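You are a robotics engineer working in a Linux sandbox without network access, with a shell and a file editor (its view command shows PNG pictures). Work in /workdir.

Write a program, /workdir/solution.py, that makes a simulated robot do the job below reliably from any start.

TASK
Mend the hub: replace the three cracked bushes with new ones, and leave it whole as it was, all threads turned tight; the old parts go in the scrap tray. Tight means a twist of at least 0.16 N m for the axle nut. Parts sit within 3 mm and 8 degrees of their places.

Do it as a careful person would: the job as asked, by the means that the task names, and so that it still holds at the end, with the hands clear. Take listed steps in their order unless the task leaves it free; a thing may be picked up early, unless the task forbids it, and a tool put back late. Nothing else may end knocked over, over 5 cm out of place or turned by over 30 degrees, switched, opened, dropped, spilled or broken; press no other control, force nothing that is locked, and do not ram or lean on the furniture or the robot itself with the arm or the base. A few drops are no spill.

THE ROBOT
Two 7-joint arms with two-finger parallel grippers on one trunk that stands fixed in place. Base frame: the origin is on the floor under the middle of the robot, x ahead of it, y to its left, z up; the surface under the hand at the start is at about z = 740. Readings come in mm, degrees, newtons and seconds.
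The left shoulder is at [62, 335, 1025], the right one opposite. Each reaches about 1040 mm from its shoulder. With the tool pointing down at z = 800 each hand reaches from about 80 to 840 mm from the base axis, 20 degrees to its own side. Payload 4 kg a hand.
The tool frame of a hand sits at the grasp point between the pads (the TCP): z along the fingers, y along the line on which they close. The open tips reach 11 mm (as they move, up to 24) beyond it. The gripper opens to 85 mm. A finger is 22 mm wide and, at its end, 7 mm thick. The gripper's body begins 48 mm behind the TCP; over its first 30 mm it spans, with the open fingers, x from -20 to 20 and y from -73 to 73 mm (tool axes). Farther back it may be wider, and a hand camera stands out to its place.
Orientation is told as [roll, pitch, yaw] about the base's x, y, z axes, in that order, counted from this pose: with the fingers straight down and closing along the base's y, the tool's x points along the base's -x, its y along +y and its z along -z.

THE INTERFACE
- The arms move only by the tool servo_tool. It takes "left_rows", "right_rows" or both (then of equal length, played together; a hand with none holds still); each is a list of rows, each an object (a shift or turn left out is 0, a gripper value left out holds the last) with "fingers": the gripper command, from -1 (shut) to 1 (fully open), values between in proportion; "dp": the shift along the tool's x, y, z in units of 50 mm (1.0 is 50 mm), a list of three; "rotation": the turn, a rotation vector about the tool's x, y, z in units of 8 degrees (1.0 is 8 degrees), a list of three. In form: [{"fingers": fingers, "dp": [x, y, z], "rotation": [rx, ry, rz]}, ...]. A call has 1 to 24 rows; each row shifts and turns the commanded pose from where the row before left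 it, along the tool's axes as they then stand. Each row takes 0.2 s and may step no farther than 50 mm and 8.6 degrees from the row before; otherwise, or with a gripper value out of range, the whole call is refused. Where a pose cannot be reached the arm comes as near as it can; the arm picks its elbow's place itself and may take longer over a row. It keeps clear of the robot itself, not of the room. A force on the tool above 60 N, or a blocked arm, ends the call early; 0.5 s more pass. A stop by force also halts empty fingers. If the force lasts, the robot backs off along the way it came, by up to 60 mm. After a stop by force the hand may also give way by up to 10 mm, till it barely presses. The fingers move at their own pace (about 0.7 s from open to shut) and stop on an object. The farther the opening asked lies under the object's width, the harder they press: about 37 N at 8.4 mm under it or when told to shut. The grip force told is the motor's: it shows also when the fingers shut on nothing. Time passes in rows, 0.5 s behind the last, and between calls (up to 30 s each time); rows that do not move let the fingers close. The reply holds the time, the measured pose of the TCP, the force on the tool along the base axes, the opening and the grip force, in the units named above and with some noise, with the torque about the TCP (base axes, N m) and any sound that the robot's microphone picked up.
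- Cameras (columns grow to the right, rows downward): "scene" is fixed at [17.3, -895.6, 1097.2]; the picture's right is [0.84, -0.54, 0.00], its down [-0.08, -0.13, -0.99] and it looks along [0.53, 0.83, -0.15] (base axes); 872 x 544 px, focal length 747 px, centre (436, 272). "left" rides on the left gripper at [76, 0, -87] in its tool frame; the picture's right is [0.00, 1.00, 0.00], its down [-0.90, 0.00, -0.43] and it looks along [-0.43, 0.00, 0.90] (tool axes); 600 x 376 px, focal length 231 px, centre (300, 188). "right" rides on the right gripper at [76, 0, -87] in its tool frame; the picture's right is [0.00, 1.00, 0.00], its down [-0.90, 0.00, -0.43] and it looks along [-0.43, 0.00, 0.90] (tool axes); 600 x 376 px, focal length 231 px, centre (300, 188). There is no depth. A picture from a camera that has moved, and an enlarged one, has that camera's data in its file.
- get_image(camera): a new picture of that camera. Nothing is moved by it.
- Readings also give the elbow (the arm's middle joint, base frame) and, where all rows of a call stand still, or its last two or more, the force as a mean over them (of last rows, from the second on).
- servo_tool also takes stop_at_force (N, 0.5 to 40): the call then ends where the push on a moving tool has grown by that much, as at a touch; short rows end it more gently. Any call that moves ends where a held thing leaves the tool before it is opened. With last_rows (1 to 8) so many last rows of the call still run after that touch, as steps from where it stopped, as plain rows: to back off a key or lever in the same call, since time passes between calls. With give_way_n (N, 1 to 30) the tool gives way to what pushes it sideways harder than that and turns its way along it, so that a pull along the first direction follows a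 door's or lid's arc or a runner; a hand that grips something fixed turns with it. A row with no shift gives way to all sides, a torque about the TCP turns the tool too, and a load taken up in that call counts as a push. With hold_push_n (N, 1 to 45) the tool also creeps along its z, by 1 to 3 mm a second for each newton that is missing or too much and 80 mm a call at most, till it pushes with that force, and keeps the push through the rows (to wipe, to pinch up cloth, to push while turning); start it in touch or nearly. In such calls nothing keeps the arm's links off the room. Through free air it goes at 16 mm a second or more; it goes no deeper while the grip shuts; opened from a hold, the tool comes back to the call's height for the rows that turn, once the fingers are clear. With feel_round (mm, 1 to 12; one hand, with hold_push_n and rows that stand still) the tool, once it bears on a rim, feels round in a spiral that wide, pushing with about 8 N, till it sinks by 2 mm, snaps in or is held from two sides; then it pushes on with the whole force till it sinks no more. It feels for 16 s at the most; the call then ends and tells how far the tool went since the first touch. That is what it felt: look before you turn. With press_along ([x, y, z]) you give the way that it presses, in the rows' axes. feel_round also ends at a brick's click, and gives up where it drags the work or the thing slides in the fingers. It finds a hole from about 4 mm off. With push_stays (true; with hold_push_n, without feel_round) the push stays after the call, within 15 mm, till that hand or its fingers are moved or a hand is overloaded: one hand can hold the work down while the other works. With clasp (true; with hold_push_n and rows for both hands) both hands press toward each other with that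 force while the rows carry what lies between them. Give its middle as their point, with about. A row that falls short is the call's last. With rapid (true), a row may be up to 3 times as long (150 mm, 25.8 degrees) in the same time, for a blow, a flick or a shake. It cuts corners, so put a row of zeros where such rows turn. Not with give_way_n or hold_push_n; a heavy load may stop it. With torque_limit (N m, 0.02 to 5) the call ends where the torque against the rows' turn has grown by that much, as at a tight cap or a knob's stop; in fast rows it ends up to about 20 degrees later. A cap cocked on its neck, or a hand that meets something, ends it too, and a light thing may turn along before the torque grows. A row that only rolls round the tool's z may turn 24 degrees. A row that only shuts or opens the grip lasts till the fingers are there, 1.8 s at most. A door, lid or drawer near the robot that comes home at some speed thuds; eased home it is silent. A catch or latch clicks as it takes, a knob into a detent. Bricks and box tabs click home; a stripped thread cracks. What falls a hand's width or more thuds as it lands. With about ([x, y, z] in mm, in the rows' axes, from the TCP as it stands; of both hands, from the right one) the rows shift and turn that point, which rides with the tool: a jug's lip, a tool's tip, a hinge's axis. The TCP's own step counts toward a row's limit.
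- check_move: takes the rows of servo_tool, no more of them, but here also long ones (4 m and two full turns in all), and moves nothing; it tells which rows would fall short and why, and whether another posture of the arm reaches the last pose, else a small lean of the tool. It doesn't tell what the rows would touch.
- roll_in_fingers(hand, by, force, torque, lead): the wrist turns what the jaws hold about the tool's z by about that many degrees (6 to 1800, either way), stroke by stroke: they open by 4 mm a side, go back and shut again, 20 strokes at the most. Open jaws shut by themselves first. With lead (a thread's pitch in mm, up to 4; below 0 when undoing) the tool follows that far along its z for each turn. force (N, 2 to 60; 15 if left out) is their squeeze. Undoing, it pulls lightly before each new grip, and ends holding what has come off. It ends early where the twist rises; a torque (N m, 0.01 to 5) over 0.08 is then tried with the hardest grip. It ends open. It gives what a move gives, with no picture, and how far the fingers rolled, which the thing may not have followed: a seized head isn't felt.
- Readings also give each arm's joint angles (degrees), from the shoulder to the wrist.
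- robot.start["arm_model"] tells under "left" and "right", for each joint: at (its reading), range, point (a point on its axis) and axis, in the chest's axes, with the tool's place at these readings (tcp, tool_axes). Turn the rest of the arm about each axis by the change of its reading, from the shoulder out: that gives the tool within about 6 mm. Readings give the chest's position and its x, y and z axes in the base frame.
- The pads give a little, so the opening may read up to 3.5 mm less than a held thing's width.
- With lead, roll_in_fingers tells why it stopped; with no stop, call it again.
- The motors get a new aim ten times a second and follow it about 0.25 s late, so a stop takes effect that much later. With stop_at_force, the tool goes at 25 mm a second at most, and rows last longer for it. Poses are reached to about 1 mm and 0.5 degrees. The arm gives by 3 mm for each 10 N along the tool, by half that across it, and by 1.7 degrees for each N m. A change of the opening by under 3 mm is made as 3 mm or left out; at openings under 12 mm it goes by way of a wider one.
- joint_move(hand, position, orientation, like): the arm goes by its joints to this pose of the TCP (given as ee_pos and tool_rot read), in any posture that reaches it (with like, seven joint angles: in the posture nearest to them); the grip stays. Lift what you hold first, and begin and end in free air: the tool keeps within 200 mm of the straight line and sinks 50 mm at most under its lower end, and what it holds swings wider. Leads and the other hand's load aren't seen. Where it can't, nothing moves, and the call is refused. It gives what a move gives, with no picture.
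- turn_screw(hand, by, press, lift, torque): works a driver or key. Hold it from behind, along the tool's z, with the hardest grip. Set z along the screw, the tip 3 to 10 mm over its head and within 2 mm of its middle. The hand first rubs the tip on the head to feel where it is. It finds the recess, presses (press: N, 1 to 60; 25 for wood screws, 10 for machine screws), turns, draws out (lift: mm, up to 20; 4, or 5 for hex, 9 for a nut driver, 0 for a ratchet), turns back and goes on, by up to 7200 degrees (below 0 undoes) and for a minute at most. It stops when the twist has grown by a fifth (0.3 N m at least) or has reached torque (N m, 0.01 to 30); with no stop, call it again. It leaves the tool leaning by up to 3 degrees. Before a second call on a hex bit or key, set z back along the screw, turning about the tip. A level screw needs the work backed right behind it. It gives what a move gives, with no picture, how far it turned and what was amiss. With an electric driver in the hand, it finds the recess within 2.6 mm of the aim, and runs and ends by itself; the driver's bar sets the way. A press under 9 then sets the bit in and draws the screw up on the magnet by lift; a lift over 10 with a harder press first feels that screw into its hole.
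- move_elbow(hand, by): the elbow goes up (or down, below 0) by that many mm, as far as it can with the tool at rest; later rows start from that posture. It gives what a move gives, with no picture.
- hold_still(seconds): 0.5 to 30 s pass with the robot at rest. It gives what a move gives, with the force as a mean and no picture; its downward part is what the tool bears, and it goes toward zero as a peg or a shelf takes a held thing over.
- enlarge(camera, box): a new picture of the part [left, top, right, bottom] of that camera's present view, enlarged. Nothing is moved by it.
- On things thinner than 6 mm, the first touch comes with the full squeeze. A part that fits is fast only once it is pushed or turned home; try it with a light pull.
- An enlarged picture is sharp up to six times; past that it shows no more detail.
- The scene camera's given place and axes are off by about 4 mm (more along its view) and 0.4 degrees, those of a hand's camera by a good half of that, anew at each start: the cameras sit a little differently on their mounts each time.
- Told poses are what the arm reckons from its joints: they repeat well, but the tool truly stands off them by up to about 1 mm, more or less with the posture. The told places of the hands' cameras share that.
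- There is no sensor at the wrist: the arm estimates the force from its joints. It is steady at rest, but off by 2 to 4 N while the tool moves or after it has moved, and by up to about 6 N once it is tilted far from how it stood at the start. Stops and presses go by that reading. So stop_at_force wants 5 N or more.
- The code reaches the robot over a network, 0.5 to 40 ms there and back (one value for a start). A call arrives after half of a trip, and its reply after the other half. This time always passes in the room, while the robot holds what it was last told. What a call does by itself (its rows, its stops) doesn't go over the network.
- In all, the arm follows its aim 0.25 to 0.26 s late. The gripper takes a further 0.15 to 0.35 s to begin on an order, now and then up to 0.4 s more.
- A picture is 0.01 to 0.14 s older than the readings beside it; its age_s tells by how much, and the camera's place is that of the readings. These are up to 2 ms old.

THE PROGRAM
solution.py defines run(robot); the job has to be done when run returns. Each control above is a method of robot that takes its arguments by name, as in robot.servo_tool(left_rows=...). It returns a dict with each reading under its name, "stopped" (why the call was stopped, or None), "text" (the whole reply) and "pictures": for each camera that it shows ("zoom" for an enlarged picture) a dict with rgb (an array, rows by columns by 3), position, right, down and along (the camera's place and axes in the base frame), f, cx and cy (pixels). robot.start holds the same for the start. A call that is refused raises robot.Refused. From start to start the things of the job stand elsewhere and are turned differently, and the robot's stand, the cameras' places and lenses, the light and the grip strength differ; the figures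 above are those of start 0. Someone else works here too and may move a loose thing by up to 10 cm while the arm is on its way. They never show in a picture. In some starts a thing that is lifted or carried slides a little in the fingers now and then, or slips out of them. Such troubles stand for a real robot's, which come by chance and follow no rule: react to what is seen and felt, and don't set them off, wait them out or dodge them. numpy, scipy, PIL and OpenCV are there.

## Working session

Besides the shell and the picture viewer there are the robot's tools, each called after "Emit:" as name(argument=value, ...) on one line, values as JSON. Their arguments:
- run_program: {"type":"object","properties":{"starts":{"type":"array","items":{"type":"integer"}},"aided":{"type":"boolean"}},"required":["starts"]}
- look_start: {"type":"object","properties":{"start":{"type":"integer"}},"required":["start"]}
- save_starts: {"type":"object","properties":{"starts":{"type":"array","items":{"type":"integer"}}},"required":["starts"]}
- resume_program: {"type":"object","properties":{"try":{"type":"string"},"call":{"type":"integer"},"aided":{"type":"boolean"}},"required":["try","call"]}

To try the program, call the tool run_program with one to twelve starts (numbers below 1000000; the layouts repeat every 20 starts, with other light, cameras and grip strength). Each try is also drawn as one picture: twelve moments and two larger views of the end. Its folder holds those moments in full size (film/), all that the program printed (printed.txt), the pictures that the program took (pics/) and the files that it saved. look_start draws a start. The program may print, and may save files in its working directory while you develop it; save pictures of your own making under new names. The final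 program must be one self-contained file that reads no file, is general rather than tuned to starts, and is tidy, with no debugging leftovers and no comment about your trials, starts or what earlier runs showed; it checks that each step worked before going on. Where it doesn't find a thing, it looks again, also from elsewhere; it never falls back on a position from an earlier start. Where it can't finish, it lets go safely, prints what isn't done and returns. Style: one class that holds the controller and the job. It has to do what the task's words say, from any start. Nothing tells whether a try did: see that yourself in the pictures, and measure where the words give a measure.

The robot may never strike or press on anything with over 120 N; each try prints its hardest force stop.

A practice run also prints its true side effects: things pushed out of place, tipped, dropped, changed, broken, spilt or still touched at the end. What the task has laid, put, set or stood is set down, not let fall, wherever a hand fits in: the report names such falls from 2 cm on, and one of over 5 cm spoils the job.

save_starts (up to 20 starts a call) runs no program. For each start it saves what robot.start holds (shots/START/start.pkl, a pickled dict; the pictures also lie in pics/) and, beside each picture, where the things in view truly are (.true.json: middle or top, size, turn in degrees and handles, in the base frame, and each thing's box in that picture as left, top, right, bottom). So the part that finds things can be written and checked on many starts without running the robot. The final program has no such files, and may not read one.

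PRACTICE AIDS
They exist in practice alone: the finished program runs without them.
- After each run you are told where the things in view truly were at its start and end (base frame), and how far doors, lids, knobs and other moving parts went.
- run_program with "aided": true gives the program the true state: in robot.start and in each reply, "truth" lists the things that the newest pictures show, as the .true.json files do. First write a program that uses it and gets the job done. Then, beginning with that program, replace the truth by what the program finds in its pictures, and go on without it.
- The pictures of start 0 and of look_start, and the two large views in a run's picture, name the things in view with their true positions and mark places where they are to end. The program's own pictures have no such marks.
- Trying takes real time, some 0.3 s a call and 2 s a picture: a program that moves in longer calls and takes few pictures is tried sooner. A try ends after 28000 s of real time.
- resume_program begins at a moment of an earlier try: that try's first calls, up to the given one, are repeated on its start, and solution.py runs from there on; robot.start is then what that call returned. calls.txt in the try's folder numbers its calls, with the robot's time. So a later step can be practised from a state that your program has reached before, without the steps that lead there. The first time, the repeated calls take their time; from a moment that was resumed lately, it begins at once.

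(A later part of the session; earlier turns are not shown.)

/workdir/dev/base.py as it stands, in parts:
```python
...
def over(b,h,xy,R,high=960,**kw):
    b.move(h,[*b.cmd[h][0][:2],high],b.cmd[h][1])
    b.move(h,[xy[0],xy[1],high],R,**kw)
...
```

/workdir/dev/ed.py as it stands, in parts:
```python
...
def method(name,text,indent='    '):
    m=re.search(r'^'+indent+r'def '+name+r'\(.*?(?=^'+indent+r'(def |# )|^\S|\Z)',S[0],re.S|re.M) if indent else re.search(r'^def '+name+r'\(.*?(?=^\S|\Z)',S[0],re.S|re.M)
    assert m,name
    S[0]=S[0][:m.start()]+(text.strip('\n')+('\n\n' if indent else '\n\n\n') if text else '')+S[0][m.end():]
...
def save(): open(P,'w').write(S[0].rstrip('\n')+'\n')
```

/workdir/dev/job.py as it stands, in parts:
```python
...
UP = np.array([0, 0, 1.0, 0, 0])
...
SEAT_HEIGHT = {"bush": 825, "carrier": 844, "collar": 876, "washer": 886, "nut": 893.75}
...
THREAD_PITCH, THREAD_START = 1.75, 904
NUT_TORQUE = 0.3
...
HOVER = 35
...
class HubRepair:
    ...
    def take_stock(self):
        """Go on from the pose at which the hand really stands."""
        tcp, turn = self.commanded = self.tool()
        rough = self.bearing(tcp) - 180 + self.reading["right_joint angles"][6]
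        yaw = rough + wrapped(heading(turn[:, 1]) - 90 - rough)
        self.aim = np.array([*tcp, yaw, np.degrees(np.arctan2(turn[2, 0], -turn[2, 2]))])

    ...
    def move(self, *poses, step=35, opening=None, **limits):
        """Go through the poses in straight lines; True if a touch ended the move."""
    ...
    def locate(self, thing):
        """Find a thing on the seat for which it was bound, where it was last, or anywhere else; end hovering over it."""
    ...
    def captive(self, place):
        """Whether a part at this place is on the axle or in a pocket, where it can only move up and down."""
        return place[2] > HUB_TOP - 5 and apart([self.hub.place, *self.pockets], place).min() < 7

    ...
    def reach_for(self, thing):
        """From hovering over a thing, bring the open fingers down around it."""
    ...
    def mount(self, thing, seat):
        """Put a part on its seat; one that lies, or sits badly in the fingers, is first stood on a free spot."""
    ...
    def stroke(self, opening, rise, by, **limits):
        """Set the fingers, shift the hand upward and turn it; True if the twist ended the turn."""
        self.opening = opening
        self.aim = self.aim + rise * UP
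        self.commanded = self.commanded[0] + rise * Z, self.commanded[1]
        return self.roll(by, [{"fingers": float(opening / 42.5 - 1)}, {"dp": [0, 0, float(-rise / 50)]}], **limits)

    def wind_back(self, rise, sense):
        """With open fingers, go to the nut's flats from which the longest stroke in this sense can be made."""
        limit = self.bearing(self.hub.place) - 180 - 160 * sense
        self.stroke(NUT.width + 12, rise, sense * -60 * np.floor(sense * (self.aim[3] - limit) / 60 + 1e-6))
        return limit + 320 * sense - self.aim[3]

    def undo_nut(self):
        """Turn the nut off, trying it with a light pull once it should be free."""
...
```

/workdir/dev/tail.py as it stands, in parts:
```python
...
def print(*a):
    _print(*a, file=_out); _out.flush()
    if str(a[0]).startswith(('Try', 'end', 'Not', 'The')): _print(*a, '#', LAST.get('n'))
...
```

View /workdir/v/a.png

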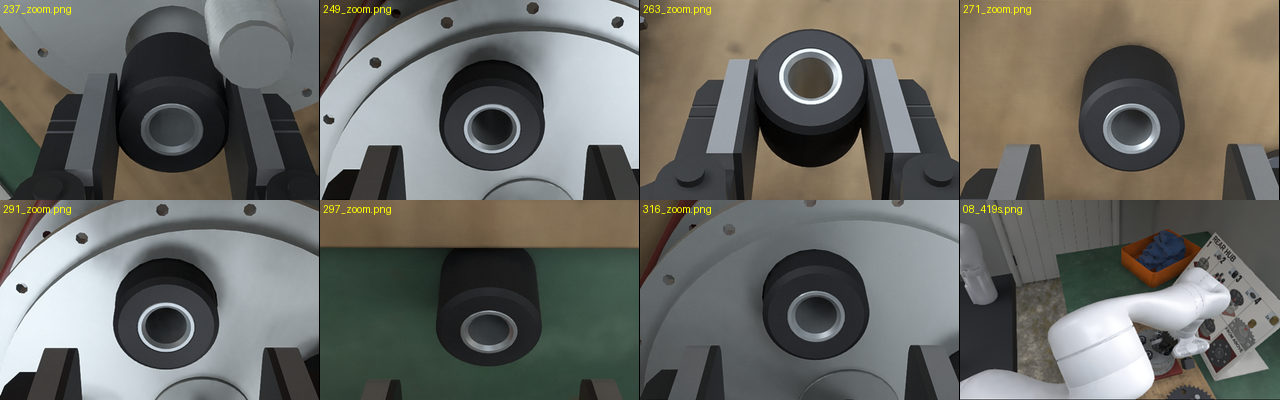

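Emit:
run_program(starts=[440,441,442,443,444,445,446,447,448,449,450,451], aided=false)

```text
start 440: the program ran to its end; ended at 739 s after 371 calls; force stops 0; side effects: none; picture: runs/067_start440/film.png
truly, at the start (base frame, mm): damper bush middle [487.0, 70.0, 765.0], turned -179.0 degrees; damper bush middle [460.0, -26.0, 765.0], turned -30.0 degrees; damper bush middle [559.0, -257.0, 765.0], turned -97.0 degrees; sprocket carrier middle [453.0, -195.0, 844.0], turned -90.0 degrees; axle collar middle [453.0, -195.0, 876.0], turned -90.0 degrees; thick washer middle [453.0, -195.0, 886.0], turned -90.0 degrees; axle nut middle [453.0, -195.0, 894.0], turned -90.0 degrees; scrap top [378.0, -7.0, 756.0], turned -89.0 degrees; rear hub middle [453.0, -195.0, 828.0], turned -90.0 degrees; scrap tray middle [378.0, -7.0, 767.0], turned -89.0 degrees
truly, at the end (base frame, mm): damper bush middle [482.0, -224.0, 825.0], turned -179.0 degrees; damper bush middle [482.0, -166.0, 825.0], turned 30.0 degrees; damper bush middle [424.0, -166.0, 825.0], turned -97.0 degrees; sprocket carrier middle [453.0, -195.0, 844.0], turned -90.0 degrees; axle collar middle [453.0, -195.0, 876.0], turned -90.0 degrees; thick washer middle [453.0, -195.0, 886.0], turned -90.0 degrees; axle nut middle [453.0, -195.0, 894.0], turned 125.0 degrees; cracked bush middle [378.0, -7.0, 769.0], turned -135.0 degrees; cracked bush middle [378.0, 32.0, 769.0], turned -45.0 degrees; cracked bush middle [379.0, -44.0, 769.0], turned -120.0 degrees; scrap top [378.0, -7.0, 756.0], turned -89.0 degrees; rear hub middle [453.0, -195.0, 828.0], turned -90.0 degrees; rear hub board middle [428.0, -195.0, 750.0], turned -90.0 degrees; scrap tray middle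 [378.0, -7.0, 767.0], turned -89.0 degrees; rear hub leaflet middle [750.0, -210.0, 873.0], turned -81.0 degrees
Trying to tighten the nut: the nut is not tight on the washer
Trying to tighten the nut: the nut is not tight on the washer
The hub is mended.

start 441: the program ran to its end; ended at 639 s after 365 calls; force stops 0; side effects: none; picture: runs/067_start441/film.png
truly, at the start (base frame, mm): damper bush middle [473.0, 73.0, 765.0], turned 53.0 degrees; damper bush middle [445.0, 131.0, 765.0], turned 138.0 degrees; damper bush middle [342.0, -101.0, 765.0], turned 66.0 degrees; sprocket carrier middle [453.0, -145.0, 844.0], turned -90.0 degrees; axle collar middle [453.0, -145.0, 876.0], turned -90.0 degrees; thick washer middle [453.0, -145.0, 886.0], turned -90.0 degrees; axle nut middle [453.0, -145.0, 894.0], turned -90.0 degrees; cracked bush middle [424.0, -116.0, 825.0], turned -90.0 degrees; scrap top [333.0, 50.0, 756.0], turned -90.0 degrees; scrap tray middle [333.0, 50.0, 767.0], turned -90.0 degrees; rear hub middle [453.0, -145.0, 828.0], turned -90.0 degrees; rear hub leaflet middle [710.0, -108.0, 873.0], turned -91.0 degrees; rear hub board middle [428.0, -145.0, 750.0], turned -90.0 degrees
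truly, at the end (base frame, mm): damper bush middle [424.0, -116.0, 825.0], turned -22.0 degrees; damper bush middle [482.0, -174.0, 825.0], turned 157.0 degrees; damper bush middle [482.0, -116.0, 825.0], turned -8.0 degrees; sprocket carrier middle [453.0, -145.0, 844.0], turned -90.0 degrees; axle collar middle [453.0, -145.0, 876.0], turned -60.0 degrees; thick washer middle [453.0, -145.0, 886.0], turned -105.0 degrees; axle nut middle [453.0, -145.0, 894.0], turned 69.0 degrees; cracked bush middle [332.0, 50.0, 769.0], turned -135.0 degrees; cracked bush middle [333.0, 89.0, 769.0], turned -45.0 degrees; cracked bush middle [333.0, 15.0, 769.0], turned -120.0 degrees; scrap top [333.0, 50.0, 756.0], turned -90.0 degrees; rear hub middle [453.0, -145.0, 828.0], turned -90.0 degrees; rear hub board middle [428.0, -145.0, 750.0], turned -90.0 degrees; scrap tray middle [333.0, 50.0, 767.0], turned -90.0 degrees; rear hub leaflet middle [710.0, -108.0, 873.0], turned -91.0 degrees
The hub is mended.

start 442: the program ran to its end; ended at 710 s after 373 calls; force stops 0; side effects: none; picture: runs/067_start442/film.png
truly, at the start (base frame, mm): damper bush middle [514.0, 161.0, 753.0], turned 132.0 degrees; damper bush middle [571.0, 78.0, 765.0], turned -46.0 degrees; damper bush middle [556.0, -24.0, 765.0], turned -36.0 degrees; sprocket carrier middle [503.0, -145.0, 844.0], turned -90.0 degrees; axle collar middle [503.0, -145.0, 876.0], turned -90.0 degrees; thick washer middle [503.0, -145.0, 886.0], turned -90.0 degrees; axle nut middle [503.0, -145.0, 894.0], turned -90.0 degrees; cracked bush middle [474.0, -116.0, 825.0], turned -90.0 degrees; scrap top [408.0, 5.0, 756.0], turned -7.0 degrees; scrap tray middle [408.0, 5.0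, 767.0], turned -7.0 degrees; rear hub middle [503.0, -145.0, 828.0], turned -90.0 degrees; rear hub board middle [478.0, -145.0, 750.0], turned -90.0 degrees
truly, at the end (base frame, mm): damper bush middle [532.0, -116.0, 825.0], turned 101.0 degrees; damper bush middle [532.0, -174.0, 825.0], turned -46.0 degrees; damper bush middle [474.0, -116.0, 825.0], turned -99.0 degrees; sprocket carrier middle [503.0, -146.0, 844.0], turned -90.0 degrees; axle collar middle [503.0, -145.0, 876.0], turned -91.0 degrees; thick washer middle [503.0, -145.0, 886.0], turned -121.0 degrees; axle nut middle [503.0, -145.0, 894.0], turned 115.0 degrees; cracked bush middle [410.0, 5.0, 769.0], turned -90.0 degrees; cracked bush middle [372.0, 8.0, 769.0], turned -120.0 degrees; cracked bush middle [444.0, 0.0, 769.0], turned -30.0 degrees; scrap top [408.0, 5.0, 756.0], turned -7.0 degrees; rear hub middle [503.0, -145.0, 828.0], turned -90.0 degrees; rear hub board middle [478.0, -145.0, 750.0], turned -90.0 degrees; scrap tray middle [408.0, 5.0, 767.0], turned -7.0 degrees; rear hub leaflet middle [803.0, -185.0, 873.0], turned -101.0 degrees
Trying to tighten the nut: the nut left the fingers
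Trying to tighten the nut: the nut is not tight on the washer
The hub is mended.

start 443: the program ran to its end; ended at 651 s after 364 calls; force stops 0; side effects: none; picture: runs/067_start443/film.png
truly, at the start (base frame, mm): damper bush middle [557.0, -104.0, 765.0], turned -9.0 degrees; damper bush middle [456.0, 159.0, 765.0], turned 33.0 degrees; damper bush middle [443.0, 26.0, 765.0], turned -56.0 degrees; sprocket carrier middle [453.0, -95.0, 844.0], turned -90.0 degrees; axle collar middle [453.0, -95.0, 876.0], turned -90.0 degrees; thick washer middle [453.0, -95.0, 886.0], turned -90.0 degrees; axle nut middle [453.0, -95.0, 894.0], turned -90.0 degrees; cracked bush middle [482.0, -66.0, 825.0], turned -90.0 degrees; cracked bush middle [424.0, -66.0, 825.0], turned -90.0 degrees; scrap top [333.0, 100.0, 756.0], turned -90.0 degrees; scrap tray middle [333.0, 100.0, 767.0], turned -90.0 degrees; rear hub middle [453.0, -95.0, 828.0], turned -90.0 degrees; blue work shirt middle [544.0, 405.0, 788.0], its own corners (two of the hem, then the upper outer ends) [[551.0, 499.0, 748.0], [561.0, 391.0, 746.0], [428.0, 505.0, 756.0], [614.0, 464.0, 745.0]], the middle of its top edge [493.0, 300.0, 748.0], 12% lying open
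truly, at the end (base frame, mm): damper bush middle [482.0, -125.0, 825.0], turned -38.0 degrees; damper bush middle [424.0, -67.0, 825.0], turned -42.0 degrees; damper bush middle [481.0, -67.0, 825.0], turned -82.0 degrees; sprocket carrier middle [452.0, -96.0, 844.0], turned -90.0 degrees; axle collar middle [453.0, -96.0, 876.0], turned -90.0 degrees; thick washer middle [452.0, -96.0, 886.0], turned 19.0 degrees; axle nut middle [452.0, -96.0, 894.0], turned 135.0 degrees; cracked bush middle [332.0, 99.0, 769.0], turned -135.0 degrees; cracked bush middle [333.0, 136.0, 769.0], turned -45.0 degrees; cracked bush middle [334.0, 64.0, 769.0], turned -120.0 degrees; scrap top [332.0, 100.0, 756.0], turned -90.0 degrees; rear hub middle [452.0, -96.0, 828.0], turned -90.0 degrees; rear hub board middle [427.0, -96.0, 750.0], turned -90.0 degrees; scrap tray middle [332.0, 100.0, 767.0], turned -90.0 degrees; rear hub leaflet middle [740.0, -38.0, 873.0], turned -100.0 degrees; blue work shirt middle [544.0, 405.0, 788.0], its own corners (two of the hem, then the upper outer ends) [[551.0, 499.0, 748.0], [561.0, 391.0, 746.0], [428.0, 505.0, 756.0], [614.0, 464.0, 745.0]], the middle of its top edge [493.0, 300.0, 748.0], 12% lying open
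The hub is mended.

start 444: the program ran to its end; ended at 719 s after 384 calls; force stops 0; side effects: none; picture: runs/067_start444/film.png
truly, at the start (base frame, mm): damper bush middle [653.0, 112.0, 765.0], turned 45.0 degrees; damper bush middle [663.0, 58.0, 765.0], turned 45.0 degrees; damper bush middle [673.0, -124.0, 765.0], turned -119.0 degrees; sprocket carrier middle [553.0, -95.0, 844.0], turned -90.0 degrees; axle collar middle [553.0, -95.0, 876.0], turned -90.0 degrees; thick washer middle [553.0, -95.0, 886.0], turned -90.0 degrees; axle nut middle [553.0, -95.0, 894.0], turned -90.0 degrees; scrap top [433.0, 100.0, 756.0], turned -90.0 degrees; scrap tray middle [433.0, 100.0, 767.0], turned -90.0 degrees; rear hub middle [553.0, -95.0, 828.0], turned -90.0 degrees; rear hub board middle [528.0, -95.0, 750.0], turned -90.0 degrees
truly, at the end (base frame, mm): damper bush middle [525.0, -66.0, 825.0], turned -30.0 degrees; damper bush middle [583.0, -124.0, 825.0], turned 45.0 degrees; sprocket carrier middle [554.0, -95.0, 844.0], turned -90.0 degrees; axle collar middle [554.0, -95.0, 876.0], turned -136.0 degrees; thick washer middle [553.0, -95.0, 886.0], turned -91.0 degrees; axle nut middle [554.0, -95.0, 894.0], turned 111.0 degrees; cracked bush middle [434.0, 103.0, 769.0], turned -135.0 degrees; cracked bush middle [433.0, 65.0, 769.0], turned -45.0 degrees; cracked bush middle [433.0, 140.0, 769.0], turned -120.0 degrees; scrap top [434.0, 100.0, 756.0], turned -90.0 degrees; rear hub middle [554.0, -95.0, 828.0], turned -90.0 degrees; rear hub board middle [528.0, -95.0, 750.0], turned -90.0 degrees; scrap tray middle [434.0, 100.0, 767.0], turned -90.0 degrees; rear hub leaflet middle [833.0, -120.0,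 873.0], turned -83.0 degrees
Trying to tighten the nut: the nut is not tight on the washer
The hub is mended.

start 445: the program ran to its end; ended at 733 s after 396 calls; force stops 0; side effects: none; picture: runs/067_start445/film.png
truly, at the start (base frame, mm): damper bush middle [503.0, 188.0, 765.0], turned 94.0 degrees; damper bush middle [497.0, 267.0, 754.0], turned 5.0 degrees; damper bush middle [584.0, 263.0, 754.0], turned 1.0 degrees; sprocket carrier middle [503.0, -45.0, 844.0], turned -90.0 degrees; axle collar middle [503.0, -45.0, 876.0], turned -90.0 degrees; thick washer middle [503.0, -45.0, 886.0], turned -90.0 degrees; axle nut middle [503.0, -45.0, 894.0], turned -90.0 degrees; scrap top [383.0, 150.0, 756.0], turned -90.0 degrees; rear hub middle [503.0, -45.0, 828.0], turned -90.0 degrees; rear hub board middle [478.0, -45.0, 750.0], turned -90.0 degrees; scrap tray middle [383.0, 150.0, 767.0], turned -90.0 degrees
truly, at the end (base frame, mm): damper bush middle [532.0, -17.0, 825.0], turned 65.0 degrees; damper bush middle [532.0, -75.0, 825.0], turned -33.0 degrees; damper bush middle [474.0, -16.0, 825.0], turned 39.0 degrees; sprocket carrier middle [503.0, -45.0, 844.0], turned -90.0 degrees; axle collar middle [503.0, -45.0, 876.0], turned -105.0 degrees; thick washer middle [503.0, -46.0, 886.0], turned -90.0 degrees; axle nut middle [503.0, -46.0, 894.0], turned 125.0 degrees; cracked bush middle [382.0, 148.0, 769.0], turned -135.0 degrees; cracked bush middle [383.0, 186.0, 769.0], turned -30.0 degrees; cracked bush middle [384.0, 114.0, 769.0], turned -120.0 degrees; scrap top [383.0, 150.0, 756.0], turned -90.0 degrees; rear hub middle [503.0, -46.0, 828.0], turned -90.0 degrees; rear hub board middle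 [478.0, -45.0, 750.0], turned -90.0 degrees; scrap tray middle [383.0, 150.0, 767.0], turned -90.0 degrees; rear hub leaflet middle [770.0, 42.0, 873.0], turned -95.0 degrees
Trying to tighten the nut: the nut is not tight on the washer
The hub is mended.

start 446: the program ran to its end; ended at 716 s after 369 calls; force stops 0; side effects: none; picture: runs/067_start446/film.png
truly, at the start (base frame, mm): damper bush middle [574.0, 20.0, 765.0], turned 16.0 degrees; damper bush middle [343.0, 23.0, 765.0], turned -99.0 degrees; damper bush middle [491.0, 189.0, 765.0], turned 125.0 degrees; sprocket carrier middle [453.0, 5.0, 844.0], turned -90.0 degrees; axle collar middle [453.0, 5.0, 876.0], turned -90.0 degrees; thick washer middle [453.0, 5.0, 886.0], turned -90.0 degrees; axle nut middle [453.0, 5.0, 894.0], turned -90.0 degrees; cracked bush middle [482.0, 34.0, 825.0], turned -90.0 degrees; cracked bush middle [424.0, 34.0, 825.0], turned -90.0 degrees; scrap top [333.0, 200.0, 756.0], turned -90.0 degrees; rear hub middle [453.0, 5.0, 828.0], turned -90.0 degrees; rear hub board middle [428.0, 5.0, 750.0], turned -90.0 degrees; scrap tray middle [333.0, 200.0, 767.0], turned -90.0 degrees
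truly, at the end (base frame, mm): damper bush middle [482.0, -24.0, 825.0], turned -14.0 degrees; damper bush middle [483.0, 34.0, 825.0], turned -83.0 degrees; damper bush middle [425.0, 33.0, 825.0], turned 65.0 degrees; sprocket carrier middle [453.0, 4.0, 844.0], turned -90.0 degrees; axle collar middle [453.0, 5.0, 876.0], turned -89.0 degrees; thick washer middle [453.0, 4.0, 886.0], turned -89.0 degrees; axle nut middle [453.0, 5.0, 894.0], turned 73.0 degrees; cracked bush middle [333.0, 200.0, 769.0], turned -135.0 degrees; cracked bush middle [333.0, 242.0, 769.0], turned -30.0 degrees; cracked bush middle [335.0, 164.0, 769.0], turned -120.0 degrees; scrap top [333.0, 200.0, 756.0], turned -90.0 degrees; rear hub middle [453.0, 5.0, 828.0], turned -90.0 degrees; rear hub board middle [428.0, 5.0, 750.0], turned -90.0 degrees; scrap tray middle [333.0, 200.0, 767.0], turned -90.0 degrees; blue work shirt middle [518.0, 543.0, 788.0], its own corners (two of the hem, then the upper outer ends) [[511.0, 637.0, 748.0], [537.0, 532.0, 746.0], [389.0, 625.0, 756.0], [579.0, 611.0, 745.0]], the middle of its top edge [483.0, 432.0, 748.0], 12% lying open; orange washing basket middle [495.0, 535.0, 782.0], turned -91.0 degrees
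Trying to tighten the nut: the nut is not tight on the washer
The hub is mended.

start 447: the program ran to its end; ended at 673 s after 402 calls; force stops 0; side effects: none; picture: runs/067_start447/film.png
truly, at the start (base frame, mm): damper bush middle [579.0, -164.0, 765.0], turned -158.0 degrees; damper bush middle [539.0, -70.0, 765.0], turned -46.0 degrees; damper bush middle [461.0, 113.0, 754.0], turned 178.0 degrees; sprocket carrier middle [453.0, -195.0, 844.0], turned -90.0 degrees; axle collar middle [453.0, -195.0, 876.0], turned -90.0 degrees; thick washer middle [453.0, -195.0, 886.0], turned -90.0 degrees; axle nut middle [453.0, -195.0, 894.0], turned -90.0 degrees; cracked bush middle [424.0, -166.0, 825.0], turned -90.0 degrees; scrap top [333.0, 0.0, 756.0], turned -90.0 degrees; scrap tray middle [333.0, 0.0, 767.0], turned -90.0 degrees; rear hub middle [453.0, -195.0, 828.0], turned -90.0 degrees; blue work shirt middle [660.0, 297.0, 788.0], its own corners (two of the hem, then the upper outer ends) [[633.0, 387.0, 748.0], [681.0, 290.0, 746.0], [516.0, 349.0, 756.0], [705.0, 376.0, 745.0]], the middle of its top edge [649.0, 181.0, 748.0], 12% lying open
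truly, at the end (base frame, mm): damper bush middle [424.0, -166.0, 825.0], turned -172.0 degrees; damper bush middle [482.0, -166.0, 825.0], turned -76.0 degrees; damper bush middle [482.0, -224.0, 825.0], turned -83.0 degrees; sprocket carrier middle [453.0, -195.0, 844.0], turned -90.0 degrees; axle collar middle [453.0, -195.0, 876.0], turned -90.0 degrees; thick washer middle [453.0, -196.0, 886.0], turned -120.0 degrees; axle nut middle [453.0, -195.0, 894.0], turned 107.0 degrees; cracked bush middle [333.0, -2.0, 769.0], turned -135.0 degrees; cracked bush middle [334.0, 36.0, 769.0], turned -45.0 degrees; cracked bush middle [333.0, -36.0, 769.0], turned -120.0 degrees; scrap top [333.0, 0.0, 756.0], turned -90.0 degrees; rear hub middle [453.0, -195.0, 828.0], turned -90.0 degrees; rear hub board middle [428.0, -195.0, 750.0], turned -90.0 degrees; scrap tray middle [333.0, 0.0, 767.0], turned -90.0 degrees; rear hub leaflet middle [742.0, -137.0, 873.0], turned -96.0 degrees
The hub is mended.

start 448: the program ran to its end; ended at 634 s after 361 calls; force stops 0; side effects: none; picture: runs/067_start448/film.png
truly, at the start (base frame, mm): damper bush middle [504.0, 256.0, 753.0], turned 178.0 degrees; damper bush middle [621.0, 0.0, 765.0], turned 147.0 degrees; damper bush middle [565.0, 89.0, 765.0], turned 120.0 degrees; sprocket carrier middle [503.0, -45.0, 844.0], turned -90.0 degrees; axle collar middle [503.0, -45.0, 876.0], turned -90.0 degrees; thick washer middle [503.0, -45.0, 886.0], turned -90.0 degrees; axle nut middle [503.0, -45.0, 894.0], turned -90.0 degrees; cracked bush middle [474.0, -16.0, 825.0], turned -90.0 degrees; scrap top [404.0, 127.0, 756.0], turned -86.0 degrees; rear hub middle [503.0, -45.0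, 828.0], turned -90.0 degrees; scrap tray middle [404.0, 127.0, 767.0], turned -86.0 degrees; rear hub board middle [478.0, -45.0, 750.0], turned -90.0 degrees
truly, at the end (base frame, mm): damper bush middle [475.0, -15.0, 825.0], turned 12.0 degrees; damper bush middle [532.0, -74.0, 825.0], turned 132.0 degrees; damper bush middle [533.0, -16.0, 825.0], turned 75.0 degrees; sprocket carrier middle [504.0, -45.0, 844.0], turned -90.0 degrees; axle collar middle [504.0, -44.0, 876.0], turned -105.0 degrees; thick washer middle [504.0, -44.0, 886.0], turned -104.0 degrees; axle nut middle [504.0, -44.0, 894.0], turned 118.0 degrees; cracked bush middle [405.0, 127.0, 769.0], turned -120.0 degrees; cracked bush middle [402.0, 165.0, 769.0], turned -45.0 degrees; cracked bush middle [408.0, 91.0, 769.0], turned -120.0 degrees; scrap top [405.0, 127.0, 756.0], turned -86.0 degrees; rear hub middle [504.0, -44.0, 828.0], turned -90.0 degrees; rear hub board middle [479.0, -45.0, 750.0], turned -90.0 degrees; scrap tray middle [405.0, 127.0, 767.0], turned -86.0 degrees; rear hub leaflet middle [793.0, -64.0, 873.0], turned -79.0 degrees
The hub is mended.

start 449: the program ran to its end; ended at 680 s after 398 calls; force stops 0; side effects: none; picture: runs/067_start449/film.png
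truly, at the start (base frame, mm): damper bush middle [572.0, 91.0, 765.0], turned 47.0 degrees; damper bush middle [602.0, 197.0, 765.0], turned -168.0 degrees; damper bush middle [611.0, -116.0, 765.0], turned 119.0 degrees; sprocket carrier middle [503.0, -45.0, 844.0], turned -90.0 degrees; axle collar middle [503.0, -45.0, 876.0], turned -90.0 degrees; thick washer middle [503.0, -45.0, 886.0], turned -90.0 degrees; axle nut middle [503.0, -45.0, 894.0], turned -90.0 degrees; cracked bush middle [532.0, -16.0, 825.0], turned -90.0 degrees; cracked bush middle [474.0, -16.0, 825.0], turned -90.0 degrees; scrap top [417.0, 125.0, 756.0], turned 127.0 degrees; scrap tray middle [417.0, 125.0, 767.0], turned 127.0 degrees; rear hub middle [503.0, -45.0, 828.0], turned -90.0 degrees; rear hub board middle [478.0, -45.0, 750.0], turned -90.0 degrees
truly, at the end (base frame, mm): damper bush middle [474.0, -16.0, 825.0], turned -13.0 degrees; damper bush middle [532.0, -73.0, 825.0], turned -153.0 degrees; damper bush middle [532.0, -16.0, 825.0], turned 44.0 degrees; sprocket carrier middle [503.0, -45.0, 844.0], turned -90.0 degrees; axle collar middle [504.0, -45.0, 876.0], turned -90.0 degrees; thick washer middle [503.0, -45.0, 886.0], turned -90.0 degrees; axle nut middle [503.0, -45.0, 894.0], turned 85.0 degrees; cracked bush middle [418.0, 126.0, 769.0], turned -90.0 degrees; cracked bush middle [395.0, 154.0, 769.0], turned 165.0 degrees; cracked bush middle [438.0, 97.0, 769.0], turned -91.0 degrees; scrap top [417.0, 126.0, 756.0], turned 127.0 degrees; rear hub middle [503.0, -45.0, 828.0], turned -90.0 degrees; rear hub board middle [478.0, -45.0, 750.0], turned -90.0 degrees; scrap tray middle [417.0, 126.0, 767.0], turned 127.0 degrees; rear hub leaflet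 middle [773.0, -21.0, 873.0], turned -90.0 degrees; blue work shirt middle [573.0, 498.0, 788.0], its own corners (two of the hem, then the upper outer ends) [[522.0, 578.0, 748.0], [595.0, 498.0, 746.0], [420.0, 508.0, 756.0], [594.0, 587.0, 745.0]], the middle of its top edge [595.0, 384.0, 748.0], 12% lying open
Trying to lay the nut aside: the nut left the fingers
Trying to lay the nut aside: the nut left the fingers
The hub is mended.

start 450: the program ran to its end; ended at 723 s after 405 calls; force stops 0; side effects: none; picture: runs/067_start450/film.png
truly, at the start (base frame, mm): damper bush middle [467.0, 163.0, 765.0], turned -168.0 degrees; damper bush middle [553.0, 148.0, 765.0], turned 95.0 degrees; damper bush middle [575.0, 89.0, 765.0], turned 151.0 degrees; sprocket carrier middle [453.0, -95.0, 844.0], turned -90.0 degrees; axle collar middle [453.0, -95.0, 876.0], turned -90.0 degrees; thick washer middle [453.0, -95.0, 886.0], turned -90.0 degrees; axle nut middle [453.0, -95.0, 894.0], turned -90.0 degrees; cracked bush middle [482.0, -66.0, 825.0], turned -90.0 degrees; cracked bush middle [424.0, -66.0, 825.0], turned -90.0 degrees; scrap top [333.0, 100.0, 756.0], turned -90.0 degrees; rear hub middle [453.0, -95.0, 828.0], turned -90.0 degrees; rear hub board middle [428.0, -95.0, 750.0], turned -90.0 degrees; scrap tray middle [333.0, 100.0, 767.0], turned -90.0 degrees
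truly, at the end (base frame, mm): damper bush middle [482.0, -123.0, 825.0], turned 157.0 degrees; damper bush middle [424.0, -65.0, 825.0], turned 21.0 degrees; damper bush middle [482.0, -65.0, 825.0], turned 121.0 degrees; sprocket carrier middle [453.0, -94.0, 844.0], turned -90.0 degrees; axle collar middle [454.0, -94.0, 876.0], turned -90.0 degrees; thick washer middle [453.0, -95.0, 886.0], turned 107.0 degrees; axle nut middle [453.0, -94.0, 894.0], turned 135.0 degrees; cracked bush middle [332.0, 101.0, 769.0], turned -135.0 degrees; cracked bush middle [333.0, 137.0, 769.0], turned -30.0 degrees; cracked bush middle [334.0, 65.0, 769.0], turned -120.0 degrees; scrap top [333.0, 101.0, 756.0], turned -90.0 degrees; rear hub middle [453.0, -94.0, 828.0], turned -90.0 degrees; rear hub board middle [428.0, -94.0, 750.0], turned -90.0 degrees; scrap tray middle [333.0, 101.0, 767.0], turned -90.0 degrees; rear hub leaflet middle [744.0, -21.0, 873.0], turned -92.0 degrees
Trying to take the carrier off: the carrier left the fingers
Trying to fit new bush 3: the fingers missed the new bush
The hub is mended.

start 451: the program ran to its end; ended at 671 s after 370 calls; force stops 0; side effects: none; picture: runs/067_start451/film.png
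truly, at the start (base frame, mm): damper bush middle [630.0, 34.0, 765.0], turned 178.0 degrees; damper bush middle [502.0, 87.0, 765.0], turned -26.0 degrees; damper bush middle [390.0, -132.0, 765.0], turned -5.0 degrees; sprocket carrier middle [503.0, -145.0, 844.0], turned -90.0 degrees; axle collar middle [503.0, -145.0, 876.0], turned -90.0 degrees; thick washer middle [503.0, -145.0, 886.0], turned -90.0 degrees; axle nut middle [503.0, -145.0, 894.0], turned -90.0 degrees; cracked bush middle [474.0, -116.0, 825.0], turned -90.0 degrees; scrap top [383.0, 50.0, 756.0], turned -90.0 degrees; scrap tray middle [383.0, 50.0, 767.0], turned -90.0 degrees; rear hub middle [503.0, -145.0, 828.0], turned -90.0 degrees
truly, at the end (base frame, mm): damper bush middle [474.0, -116.0, 825.0], turned 163.0 degrees; damper bush middle [533.0, -174.0, 825.0], turned -26.0 degrees; damper bush middle [532.0, -116.0, 825.0], turned 70.0 degrees; sprocket carrier middle [504.0, -145.0, 844.0], turned -90.0 degrees; axle collar middle [503.0, -145.0, 876.0], turned -91.0 degrees; thick washer middle [503.0, -144.0, 886.0], turned -120.0 degrees; axle nut middle [503.0, -145.0, 894.0], turned 115.0 degrees; cracked bush middle [383.0, 50.0, 769.0], turned -135.0 degrees; cracked bush middle [383.0, 14.0, 769.0], turned -45.0 degrees; cracked bush middle [383.0, 86.0, 769.0], turned -120.0 degrees; scrap top [383.0, 50.0, 756.0], turned -90.0 degrees; rear hub middle [503.0, -145.0, 828.0], turned -90.0 degrees; rear hub board middle [478.0, -145.0, 750.0], turned -90.0 degrees; scrap tray middle [383.0, 50.0, 767.0], turned -90.0 degrees; rear hub leaflet middle [765.0, -119.0, 873.0], turned -88.0 degrees
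Trying to tighten the nut: the nut is not tight on the washer
The hub is mended.
```

```bash
cd /workdir && python3 - <<'EOF'
import glob
for d in sorted(glob.glob('runs/06[57]_start*')):
    L=[l.split() for l in open(d+'/calls.txt') if l[0].isdigit()]
    T=[(int(l[0]),float(l[1]),l[3]) for l in L]
    out=[];prev=None
    for k,(n,t,name) in enumerate(T):
        if name=='roll_in_fingers':
            if T[k-1][2]!='roll_in_fingers':
                j=k-1
                while T[j][2]=='servo_tool': j-=1
                out.append(f"| {(k-j-4)//2} strokes, last {T[k-1][1]-T[k-2][1]:.1f}s:")
            out.append(f"{t-T[k-1][1]:.0f}"); last=n
    print(d[-3:], ' '.join(out), ' #',last)
EOF
cat dev/ed.py
```

```text
412 | 8 strokes, last 2.3s: 12 12  # 349
413 | 8 strokes, last 2.4s: 12 12  # 362
414 | 1 strokes, last 2.3s: 9 19 20 19 19 | 2 strokes, last 6.2s: 9 25 25 25 24 | 1 strokes, last 1.9s: 12 12  # 362
415 | 2 strokes, last 5.3s: 19 20 20 19 20 | 3 strokes, last 7.7s: 12 12  # 382
416 | 6 strokes, last 5.4s: 9 19 26 12  # 376
417 | 8 strokes, last 2.8s: 12 12  # 386
418 | 8 strokes, last 2.5s: 12 12  # 384
419 | 8 strokes, last 2.3s: 12 12  # 363
422 | 8 strokes, last 2.8s: 12 12  # 355
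425 | 3 strokes, last 4.4s: 9 19 19 19 19 | 2 strokes, last 5.3s: 12 12  # 385
427 | 8 strokes, last 2.2s: 12 12  # 365
438 | 2 strokes, last 6.3s: 19 20 20 20 20 | 3 strokes, last 4.0s: 12 12  # 403
440 | 1 strokes, last 6.3s: 19 20 20 20 20 | 1 strokes, last 1.8s: 9 21 20 20 20 | 1 strokes, last 3.5s: 12 12  # 358
441 | 8 strokes, last 2.3s: 12 12  # 352
442 | 1 strokes, last 2.3s: 9 20 20 19 20 | 3 strokes, last 7.5s: 19 19 12 12  # 360
443 | 8 strokes, last 2.4s: 12 12  # 351
444 | 1 strokes, last 5.7s: 9 19 19 19 20 | 4 strokes, last 1.7s: 9 15 12  # 371
445 | 2 strokes, last 8.3s: 19 20 20 20 20 | 3 strokes, last 3.1s: 12 12  # 383
446 | 3 strokes, last 7.6s: 17 25 25 25 26 | 2 strokes, last 3.2s: 12 12  # 356
447 | 8 strokes, last 2.6s: 12 13  # 389
448 | 8 strokes, last 2.5s: 12 12  # 348
449 | 8 strokes, last 3.1s: 12 12  # 385
450 | 6 strokes, last 7.3s: 19 20 16 12  # 392
451 | 1 strokes, last 2.4s: 9 20 19 20 20 | 5 strokes, last 2.2s: 12 12  # 357
"""usage: from ed import *; rep(old,new); method(name,text); save()"""
import re
P='/workdir/dev/job.py'; S=[open(P).read()]
def rep(a,b,n=1):
    assert S[0].count(a)==n,(S[0].count(a),a); S[0]=S[0].replace(a,b)
def method(name,text,indent='    '):
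    m=re.search(r'^'+indent+r'def '+name+r'\(.*?(?=^'+indent+r'(def |# )|^\S|\Z)',S[0],re.S|re.M) if indent else re.search(r'^def '+name+r'\(.*?(?=^\S|\Z)',S[0],re.S|re.M)
    assert m,name
    S[0]=S[0][:m.start()]+(text.strip('\n')+('\n\n' if indent else '\n\n\n') if text else '')+S[0][m.end():]
def func(name,text): method(name,text,'')
def save(): open(P,'w').write(S[0].rstrip('\n')+'\n')
```

```bash
cd /workdir/dev && python3 - <<'EOF'
from ed import *
method('do_up_nut', '''
    def stands_torque(self):
        """Roll the nut on in the fingers; True if the twist reached the torque."""
        self.reading = self.robot.roll_in_fingers(hand="right", by=180, force=40, torque=NUT_TORQUE, lead=THREAD_PITCH)
        self.opening = self.reading["right_width"]
        self.take_stock()
        return "torque asked" in (self.reading["stopped"] or "")

    def screw_down(self):
        """Turn the nut with long strokes till it seems to resist; True if it then stands the torque twice over."""
        self.mount(self.nut, np.array([*self.hub.place[:2], THREAD_START]))
        self.reach_for(self.nut)
        start, push = self.aim[2], 0
        for _ in range(10):
            by, push = self.wind_back(push, -1), 1
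            if self.stroke(0, THREAD_PITCH * by / 360 - push, by, torque_limit=0.25):
                break
        tight = self.stands_torque() and self.stands_torque()
        self.nut.place = self.nut.place - Z * min(start - self.aim[2], self.nut.place[2] - SEAT_HEIGHT["nut"])
        self.move(self.aim + HOVER * UP, step=20)
        return tight

    def do_up_nut(self):
        """Tighten the nut and see that it bears on the washer; one that sticks higher up comes off again."""
        if not any(self.screw_down() for _ in range(6)):
            raise RuntimeError("the nut doesn't get tight")
        self.locate(self.nut)
        if not (self.captive(self.nut.place) and self.nut.place[2] < SEAT_HEIGHT["nut"] + 2):
            self.undo_nut()
            raise RuntimeError("the nut doesn't bear on the washer")
''')
save()
EOF
diff job_0920.py job.py; python3 -m pyflakes job.py 2>/dev/null; python3 -c "import ast;ast.parse(open('job.py').read())"
cat > twist_tail.py <<'EOF'


def run(robot):
    job = HubRepair(robot)
    job.run()
    def yaw():
        t = robot.get_image(camera="right").get("truth", [])
        t = t["things"] if isinstance(t, dict) else t
        return [(x["centre"][2], x["yaw"]) for x in t if "nut" in x["name"] and "centre" in x]
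    job.locate(job.nut)
    job.reach_for(job.nut)
    print("nut", yaw())
    for torque in (0.16, 0.2, 0.24, 0.28, 0.32, 0.4):
        r = robot.roll_in_fingers(hand="right", by=-30, force=40, torque=torque, lead=-1.75)
        print("undo at", torque, "|", (r["stopped"] or "no stop")[:90], "| rolled", r.get("fingers rolled"), "| nut", yaw())
        if not r["stopped"]:
            break
EOF
cat job.py twist_tail.py > ../solution.py
```

```text
1095,1096c1095,1103
<     def do_up_nut(self):
<         """Run the nut down with long strokes, tighten it to the torque twice over and see that it bears on the washer."""
---
>     def stands_torque(self):
>         """Roll the nut on in the fingers; True if the twist reached the torque."""
>         self.reading = self.robot.roll_in_fingers(hand="right", by=180, force=40, torque=NUT_TORQUE, lead=THREAD_PITCH)
>         self.opening = self.reading["right_width"]
>         self.take_stock()
>         return "torque asked" in (self.reading["stopped"] or "")
> 
>     def screw_down(self):
>         """Turn the nut with long strokes till it seems to resist; True if it then stands the torque twice over."""
1099c1106
<         push = 0
---
>         start, push = self.aim[2], 0
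1104,1112c1111,1112
<         reached = 0
<         for _ in range(5):
<             self.reading = self.robot.roll_in_fingers(hand="right", by=180, force=40, torque=NUT_TORQUE, lead=THREAD_PITCH)
<             reached += "torque asked" in (self.reading["stopped"] or "")
<             tight = reached == 2
<             if tight:
<                 break
<         self.take_stock()
<         self.opening, self.nut.place = self.reading["right_width"], self.seat(NUT)
---
>         tight = self.stands_torque() and self.stands_torque()
>         self.nut.place = self.nut.place - Z * min(start - self.aim[2], self.nut.place[2] - SEAT_HEIGHT["nut"])
1113a1114,1119
>         return tight
> 
>     def do_up_nut(self):
>         """Tighten the nut and see that it bears on the washer; one that sticks higher up comes off again."""
>         if not any(self.screw_down() for _ in range(6)):
>             raise RuntimeError("the nut doesn't get tight")
1115,1116c1121
<         down = self.captive(self.nut.place) and self.nut.place[2] < SEAT_HEIGHT["nut"] + 2
<         if tight and not down:
---
>         if not (self.captive(self.nut.place) and self.nut.place[2] < SEAT_HEIGHT["nut"] + 2):
1118,1119c1123
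<         if not (tight and down):
<             raise RuntimeError("the nut is not tight on the washer")
---
>             raise RuntimeError("the nut doesn't bear on the washer")
```

Emit:
run_program(starts=[414,440,446], aided=true)

```text
start 414: the program ran to its end; ended at 776 s after 446 calls; force stops 0; side effects: none; picture: runs/068_start414/film.png
truly, at the start (base frame, mm): damper bush middle [553.0, 67.0, 765.0], turned 88.0 degrees; damper bush middle [487.0, 219.0, 765.0], turned -112.0 degrees; damper bush middle [615.0, -26.0, 765.0], turned -111.0 degrees; sprocket carrier middle [503.0, -45.0, 844.0], turned -90.0 degrees; axle collar middle [503.0, -45.0, 876.0], turned -90.0 degrees; thick washer middle [503.0, -45.0, 886.0], turned -90.0 degrees; axle nut middle [503.0, -45.0, 894.0], turned -90.0 degrees; scrap top [426.0, 101.0, 756.0], turned 8.0 degrees; rear hub middle [503.0, -45.0, 828.0], turned -90.0 degrees; rear hub board middle [478.0, -45.0, 750.0], turned -90.0 degrees; scrap tray middle [426.0, 101.0, 767.0], turned 8.0 degrees
truly, at the end (base frame, mm): damper bush middle [533.0, -16.0, 825.0], turned 88.0 degrees; damper bush middle [532.0, -74.0, 825.0], turned -112.0 degrees; damper bush middle [475.0, -16.0, 825.0], turned -126.0 degrees; sprocket carrier middle [504.0, -45.0, 844.0], turned -90.0 degrees; axle collar middle [504.0, -45.0, 876.0], turned -101.0 degrees; thick washer middle [504.0, -45.0, 886.0], turned 104.0 degrees; axle nut middle [504.0, -45.0, 894.0], turned 167.0 degrees; cracked bush middle [427.0, 102.0, 769.0], turned -75.0 degrees; cracked bush middle [392.0, 96.0, 769.0], turned -111.0 degrees; cracked bush middle [463.0, 107.0, 769.0], turned 165.0 degrees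; scrap top [427.0, 102.0, 756.0], turned 8.0 degrees; rear hub middle [504.0, -45.0, 828.0], turned -90.0 degrees; rear hub board middle [478.0, -45.0, 750.0], turned -90.0 degrees; scrap tray middle [427.0, 102.0, 767.0], turned 8.0 degrees; rear hub leaflet middle [779.0, -27.0, 873.0], turned -92.0 degrees; blue work shirt middle [604.0, 498.0, 788.0], its own corners (two of the hem, then the upper outer ends) [[623.0, 590.0, 748.0], [620.0, 482.0, 746.0], [502.0, 610.0, 756.0], [681.0, 548.0, 745.0]], the middle of its top edge [542.0, 400.0, 748.0], 12% lying open
Trying to put the washer back: the washer left the fingers
Trying to put the washer back: the fingers missed the washer
The hub is mended.
nut [(894.0, 119.0)]
undo at 0.16 | the twist at the wrist rose to the torque asked for | rolled -1.0 | nut [(894.0, 121.0)]
undo at 0.2 | the twist at the wrist rose to the torque asked for | rolled -2.0 | nut [(894.0, 124.0)]
undo at 0.24 | the twist at the wrist rose to the torque asked for | rolled -2.0 | nut [(894.0, 129.0)]
undo at 0.28 | the twist at the wrist rose to the torque asked for | rolled -7.0 | nut [(894.0, 138.0)]
undo at 0.32 | no stop | rolled -30.0 | nut [(894.0, 167.0)]

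start 440: the program ran to its end; ended at 706 s after 408 calls; force stops 0; side effects: none; picture: runs/068_start440/film.png
truly, at the start (base frame, mm): damper bush middle [487.0, 70.0, 765.0], turned -179.0 degrees; damper bush middle [460.0, -26.0, 765.0], turned -30.0 degrees; damper bush middle [559.0, -257.0, 765.0], turned -97.0 degrees; sprocket carrier middle [453.0, -195.0, 844.0], turned -90.0 degrees; axle collar middle [453.0, -195.0, 876.0], turned -90.0 degrees; thick washer middle [453.0, -195.0, 886.0], turned -90.0 degrees; axle nut middle [453.0, -195.0, 894.0], turned -90.0 degrees; scrap top [378.0, -7.0, 756.0], turned -89.0 degrees; rear hub middle [453.0, -195.0, 828.0], turned -90.0 degrees; scrap tray middle [378.0, -7.0, 767.0], turned -89.0 degrees
truly, at the end (base frame, mm): damper bush middle [482.0, -224.0, 825.0], turned -179.0 degrees; damper bush middle [482.0, -166.0, 825.0], turned 15.0 degrees; damper bush middle [424.0, -166.0, 825.0], turned -98.0 degrees; sprocket carrier middle [453.0, -195.0, 844.0], turned -90.0 degrees; axle collar middle [453.0, -195.0, 876.0], turned -85.0 degrees; thick washer middle [453.0, -194.0, 886.0], turned -89.0 degrees; axle nut middle [453.0, -195.0, 894.0], turned 160.0 degrees; cracked bush middle [378.0, -7.0, 769.0], turned -135.0 degrees; cracked bush middle [378.0, 32.0, 769.0], turned -45.0 degrees; cracked bush middle [379.0, -43.0, 769.0], turned -120.0 degrees; scrap top [378.0, -7.0, 756.0], turned -89.0 degrees; rear hub middle [453.0, -195.0, 828.0], turned -90.0 degrees; rear hub board middle [428.0, -195.0, 750.0], turned -90.0 degrees; scrap tray middle [378.0, -7.0, 767.0], turned -89.0 degrees; rear hub leaflet middle [750.0, -210.0, 873.0], turned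 -81.0 degrees
The hub is mended.
nut [(894.0, 121.0)]
undo at 0.16 | the twist at the wrist rose to the torque asked for | rolled -1.0 | nut [(894.0, 126.0)]
undo at 0.2 | the twist at the wrist rose to the torque asked for | rolled -2.0 | nut [(894.0, 128.0)]
undo at 0.24 | the twist at the wrist rose to the torque asked for | rolled -2.0 | nut [(894.0, 132.0)]
undo at 0.28 | no stop | rolled -30.0 | nut [(894.0, 160.0)]

start 446: the program ran to its end; ended at 672 s after 376 calls; force stops 0; side effects: none; picture: runs/068_start446/film.png
truly, at the start (base frame, mm): damper bush middle [574.0, 20.0, 765.0], turned 16.0 degrees; damper bush middle [343.0, 23.0, 765.0], turned -99.0 degrees; damper bush middle [491.0, 189.0, 765.0], turned 125.0 degrees; sprocket carrier middle [453.0, 5.0, 844.0], turned -90.0 degrees; axle collar middle [453.0, 5.0, 876.0], turned -90.0 degrees; thick washer middle [453.0, 5.0, 886.0], turned -90.0 degrees; axle nut middle [453.0, 5.0, 894.0], turned -90.0 degrees; cracked bush middle [482.0, 34.0, 825.0], turned -90.0 degrees; cracked bush middle [424.0, 34.0, 825.0], turned -90.0 degrees; scrap top [333.0, 200.0, 756.0], turned -90.0 degrees; rear hub middle [453.0, 5.0, 828.0], turned -90.0 degrees; rear hub board middle [428.0, 5.0, 750.0], turned -90.0 degrees; scrap tray middle [333.0, 200.0, 767.0], turned -90.0 degrees
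truly, at the end (base frame, mm): damper bush middle [482.0, -24.0, 825.0], turned 1.0 degrees; damper bush middle [482.0, 33.0, 825.0], turned -83.0 degrees; damper bush middle [424.0, 33.0, 825.0], turned 68.0 degrees; sprocket carrier middle [453.0, 4.0, 844.0], turned -90.0 degrees; axle collar middle [453.0, 5.0, 876.0], turned -90.0 degrees; thick washer middle [453.0, 5.0, 886.0], turned -89.0 degrees; axle nut middle [453.0, 4.0, 894.0], turned 124.0 degrees; cracked bush middle [333.0, 200.0, 769.0], turned -136.0 degrees; cracked bush middle [333.0, 165.0, 769.0], turned -45.0 degrees; cracked bush middle [333.0, 240.0, 769.0], turned -120.0 degrees; scrap top [334.0, 200.0, 756.0], turned -90.0 degrees; rear hub middle [453.0, 4.0, 828.0], turned -90.0 degrees; rear hub board middle [428.0, 4.0, 750.0], turned -90.0 degrees; scrap tray middle [334.0, 200.0, 767.0], turned -90.0 degrees; rear hub leaflet middle [751.0, 56.0, 873.0], turned -83.0 degrees; blue work shirt middle [518.0, 543.0, 788.0], its own corners (two of the hem, then the upper outer ends) [[511.0, 637.0, 748.0], [537.0, 532.0, 746.0], [389.0, 625.0, 756.0], [579.0, 611.0, 745.0]], the middle of its top edge [483.0, 432.0, 748.0], 12% lying open
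The hub is mended.
nut [(894.0, 85.0)]
undo at 0.16 | the twist at the wrist rose to the torque asked for | rolled -1.0 | nut [(894.0, 88.0)]
undo at 0.2 | the twist at the wrist rose to the torque asked for | rolled -1.0 | nut [(894.0, 91.0)]
undo at 0.24 | the twist at the wrist rose to the torque asked for | rolled -1.0 | nut [(894.0, 95.0)]
undo at 0.28 | no stop | rolled -30.0 | nut [(894.0, 124.0)]
```

```bash
cd /workdir && cp dev/job.py solution.py
```

```text
(no output)
```

```bash
cd /workdir && cmp solution.py dev/job.py && cp dev/job.py dev/job_1005.py && tail -4 solution.py
```

```text
def run(robot):
    HubRepair(robot).run()
```

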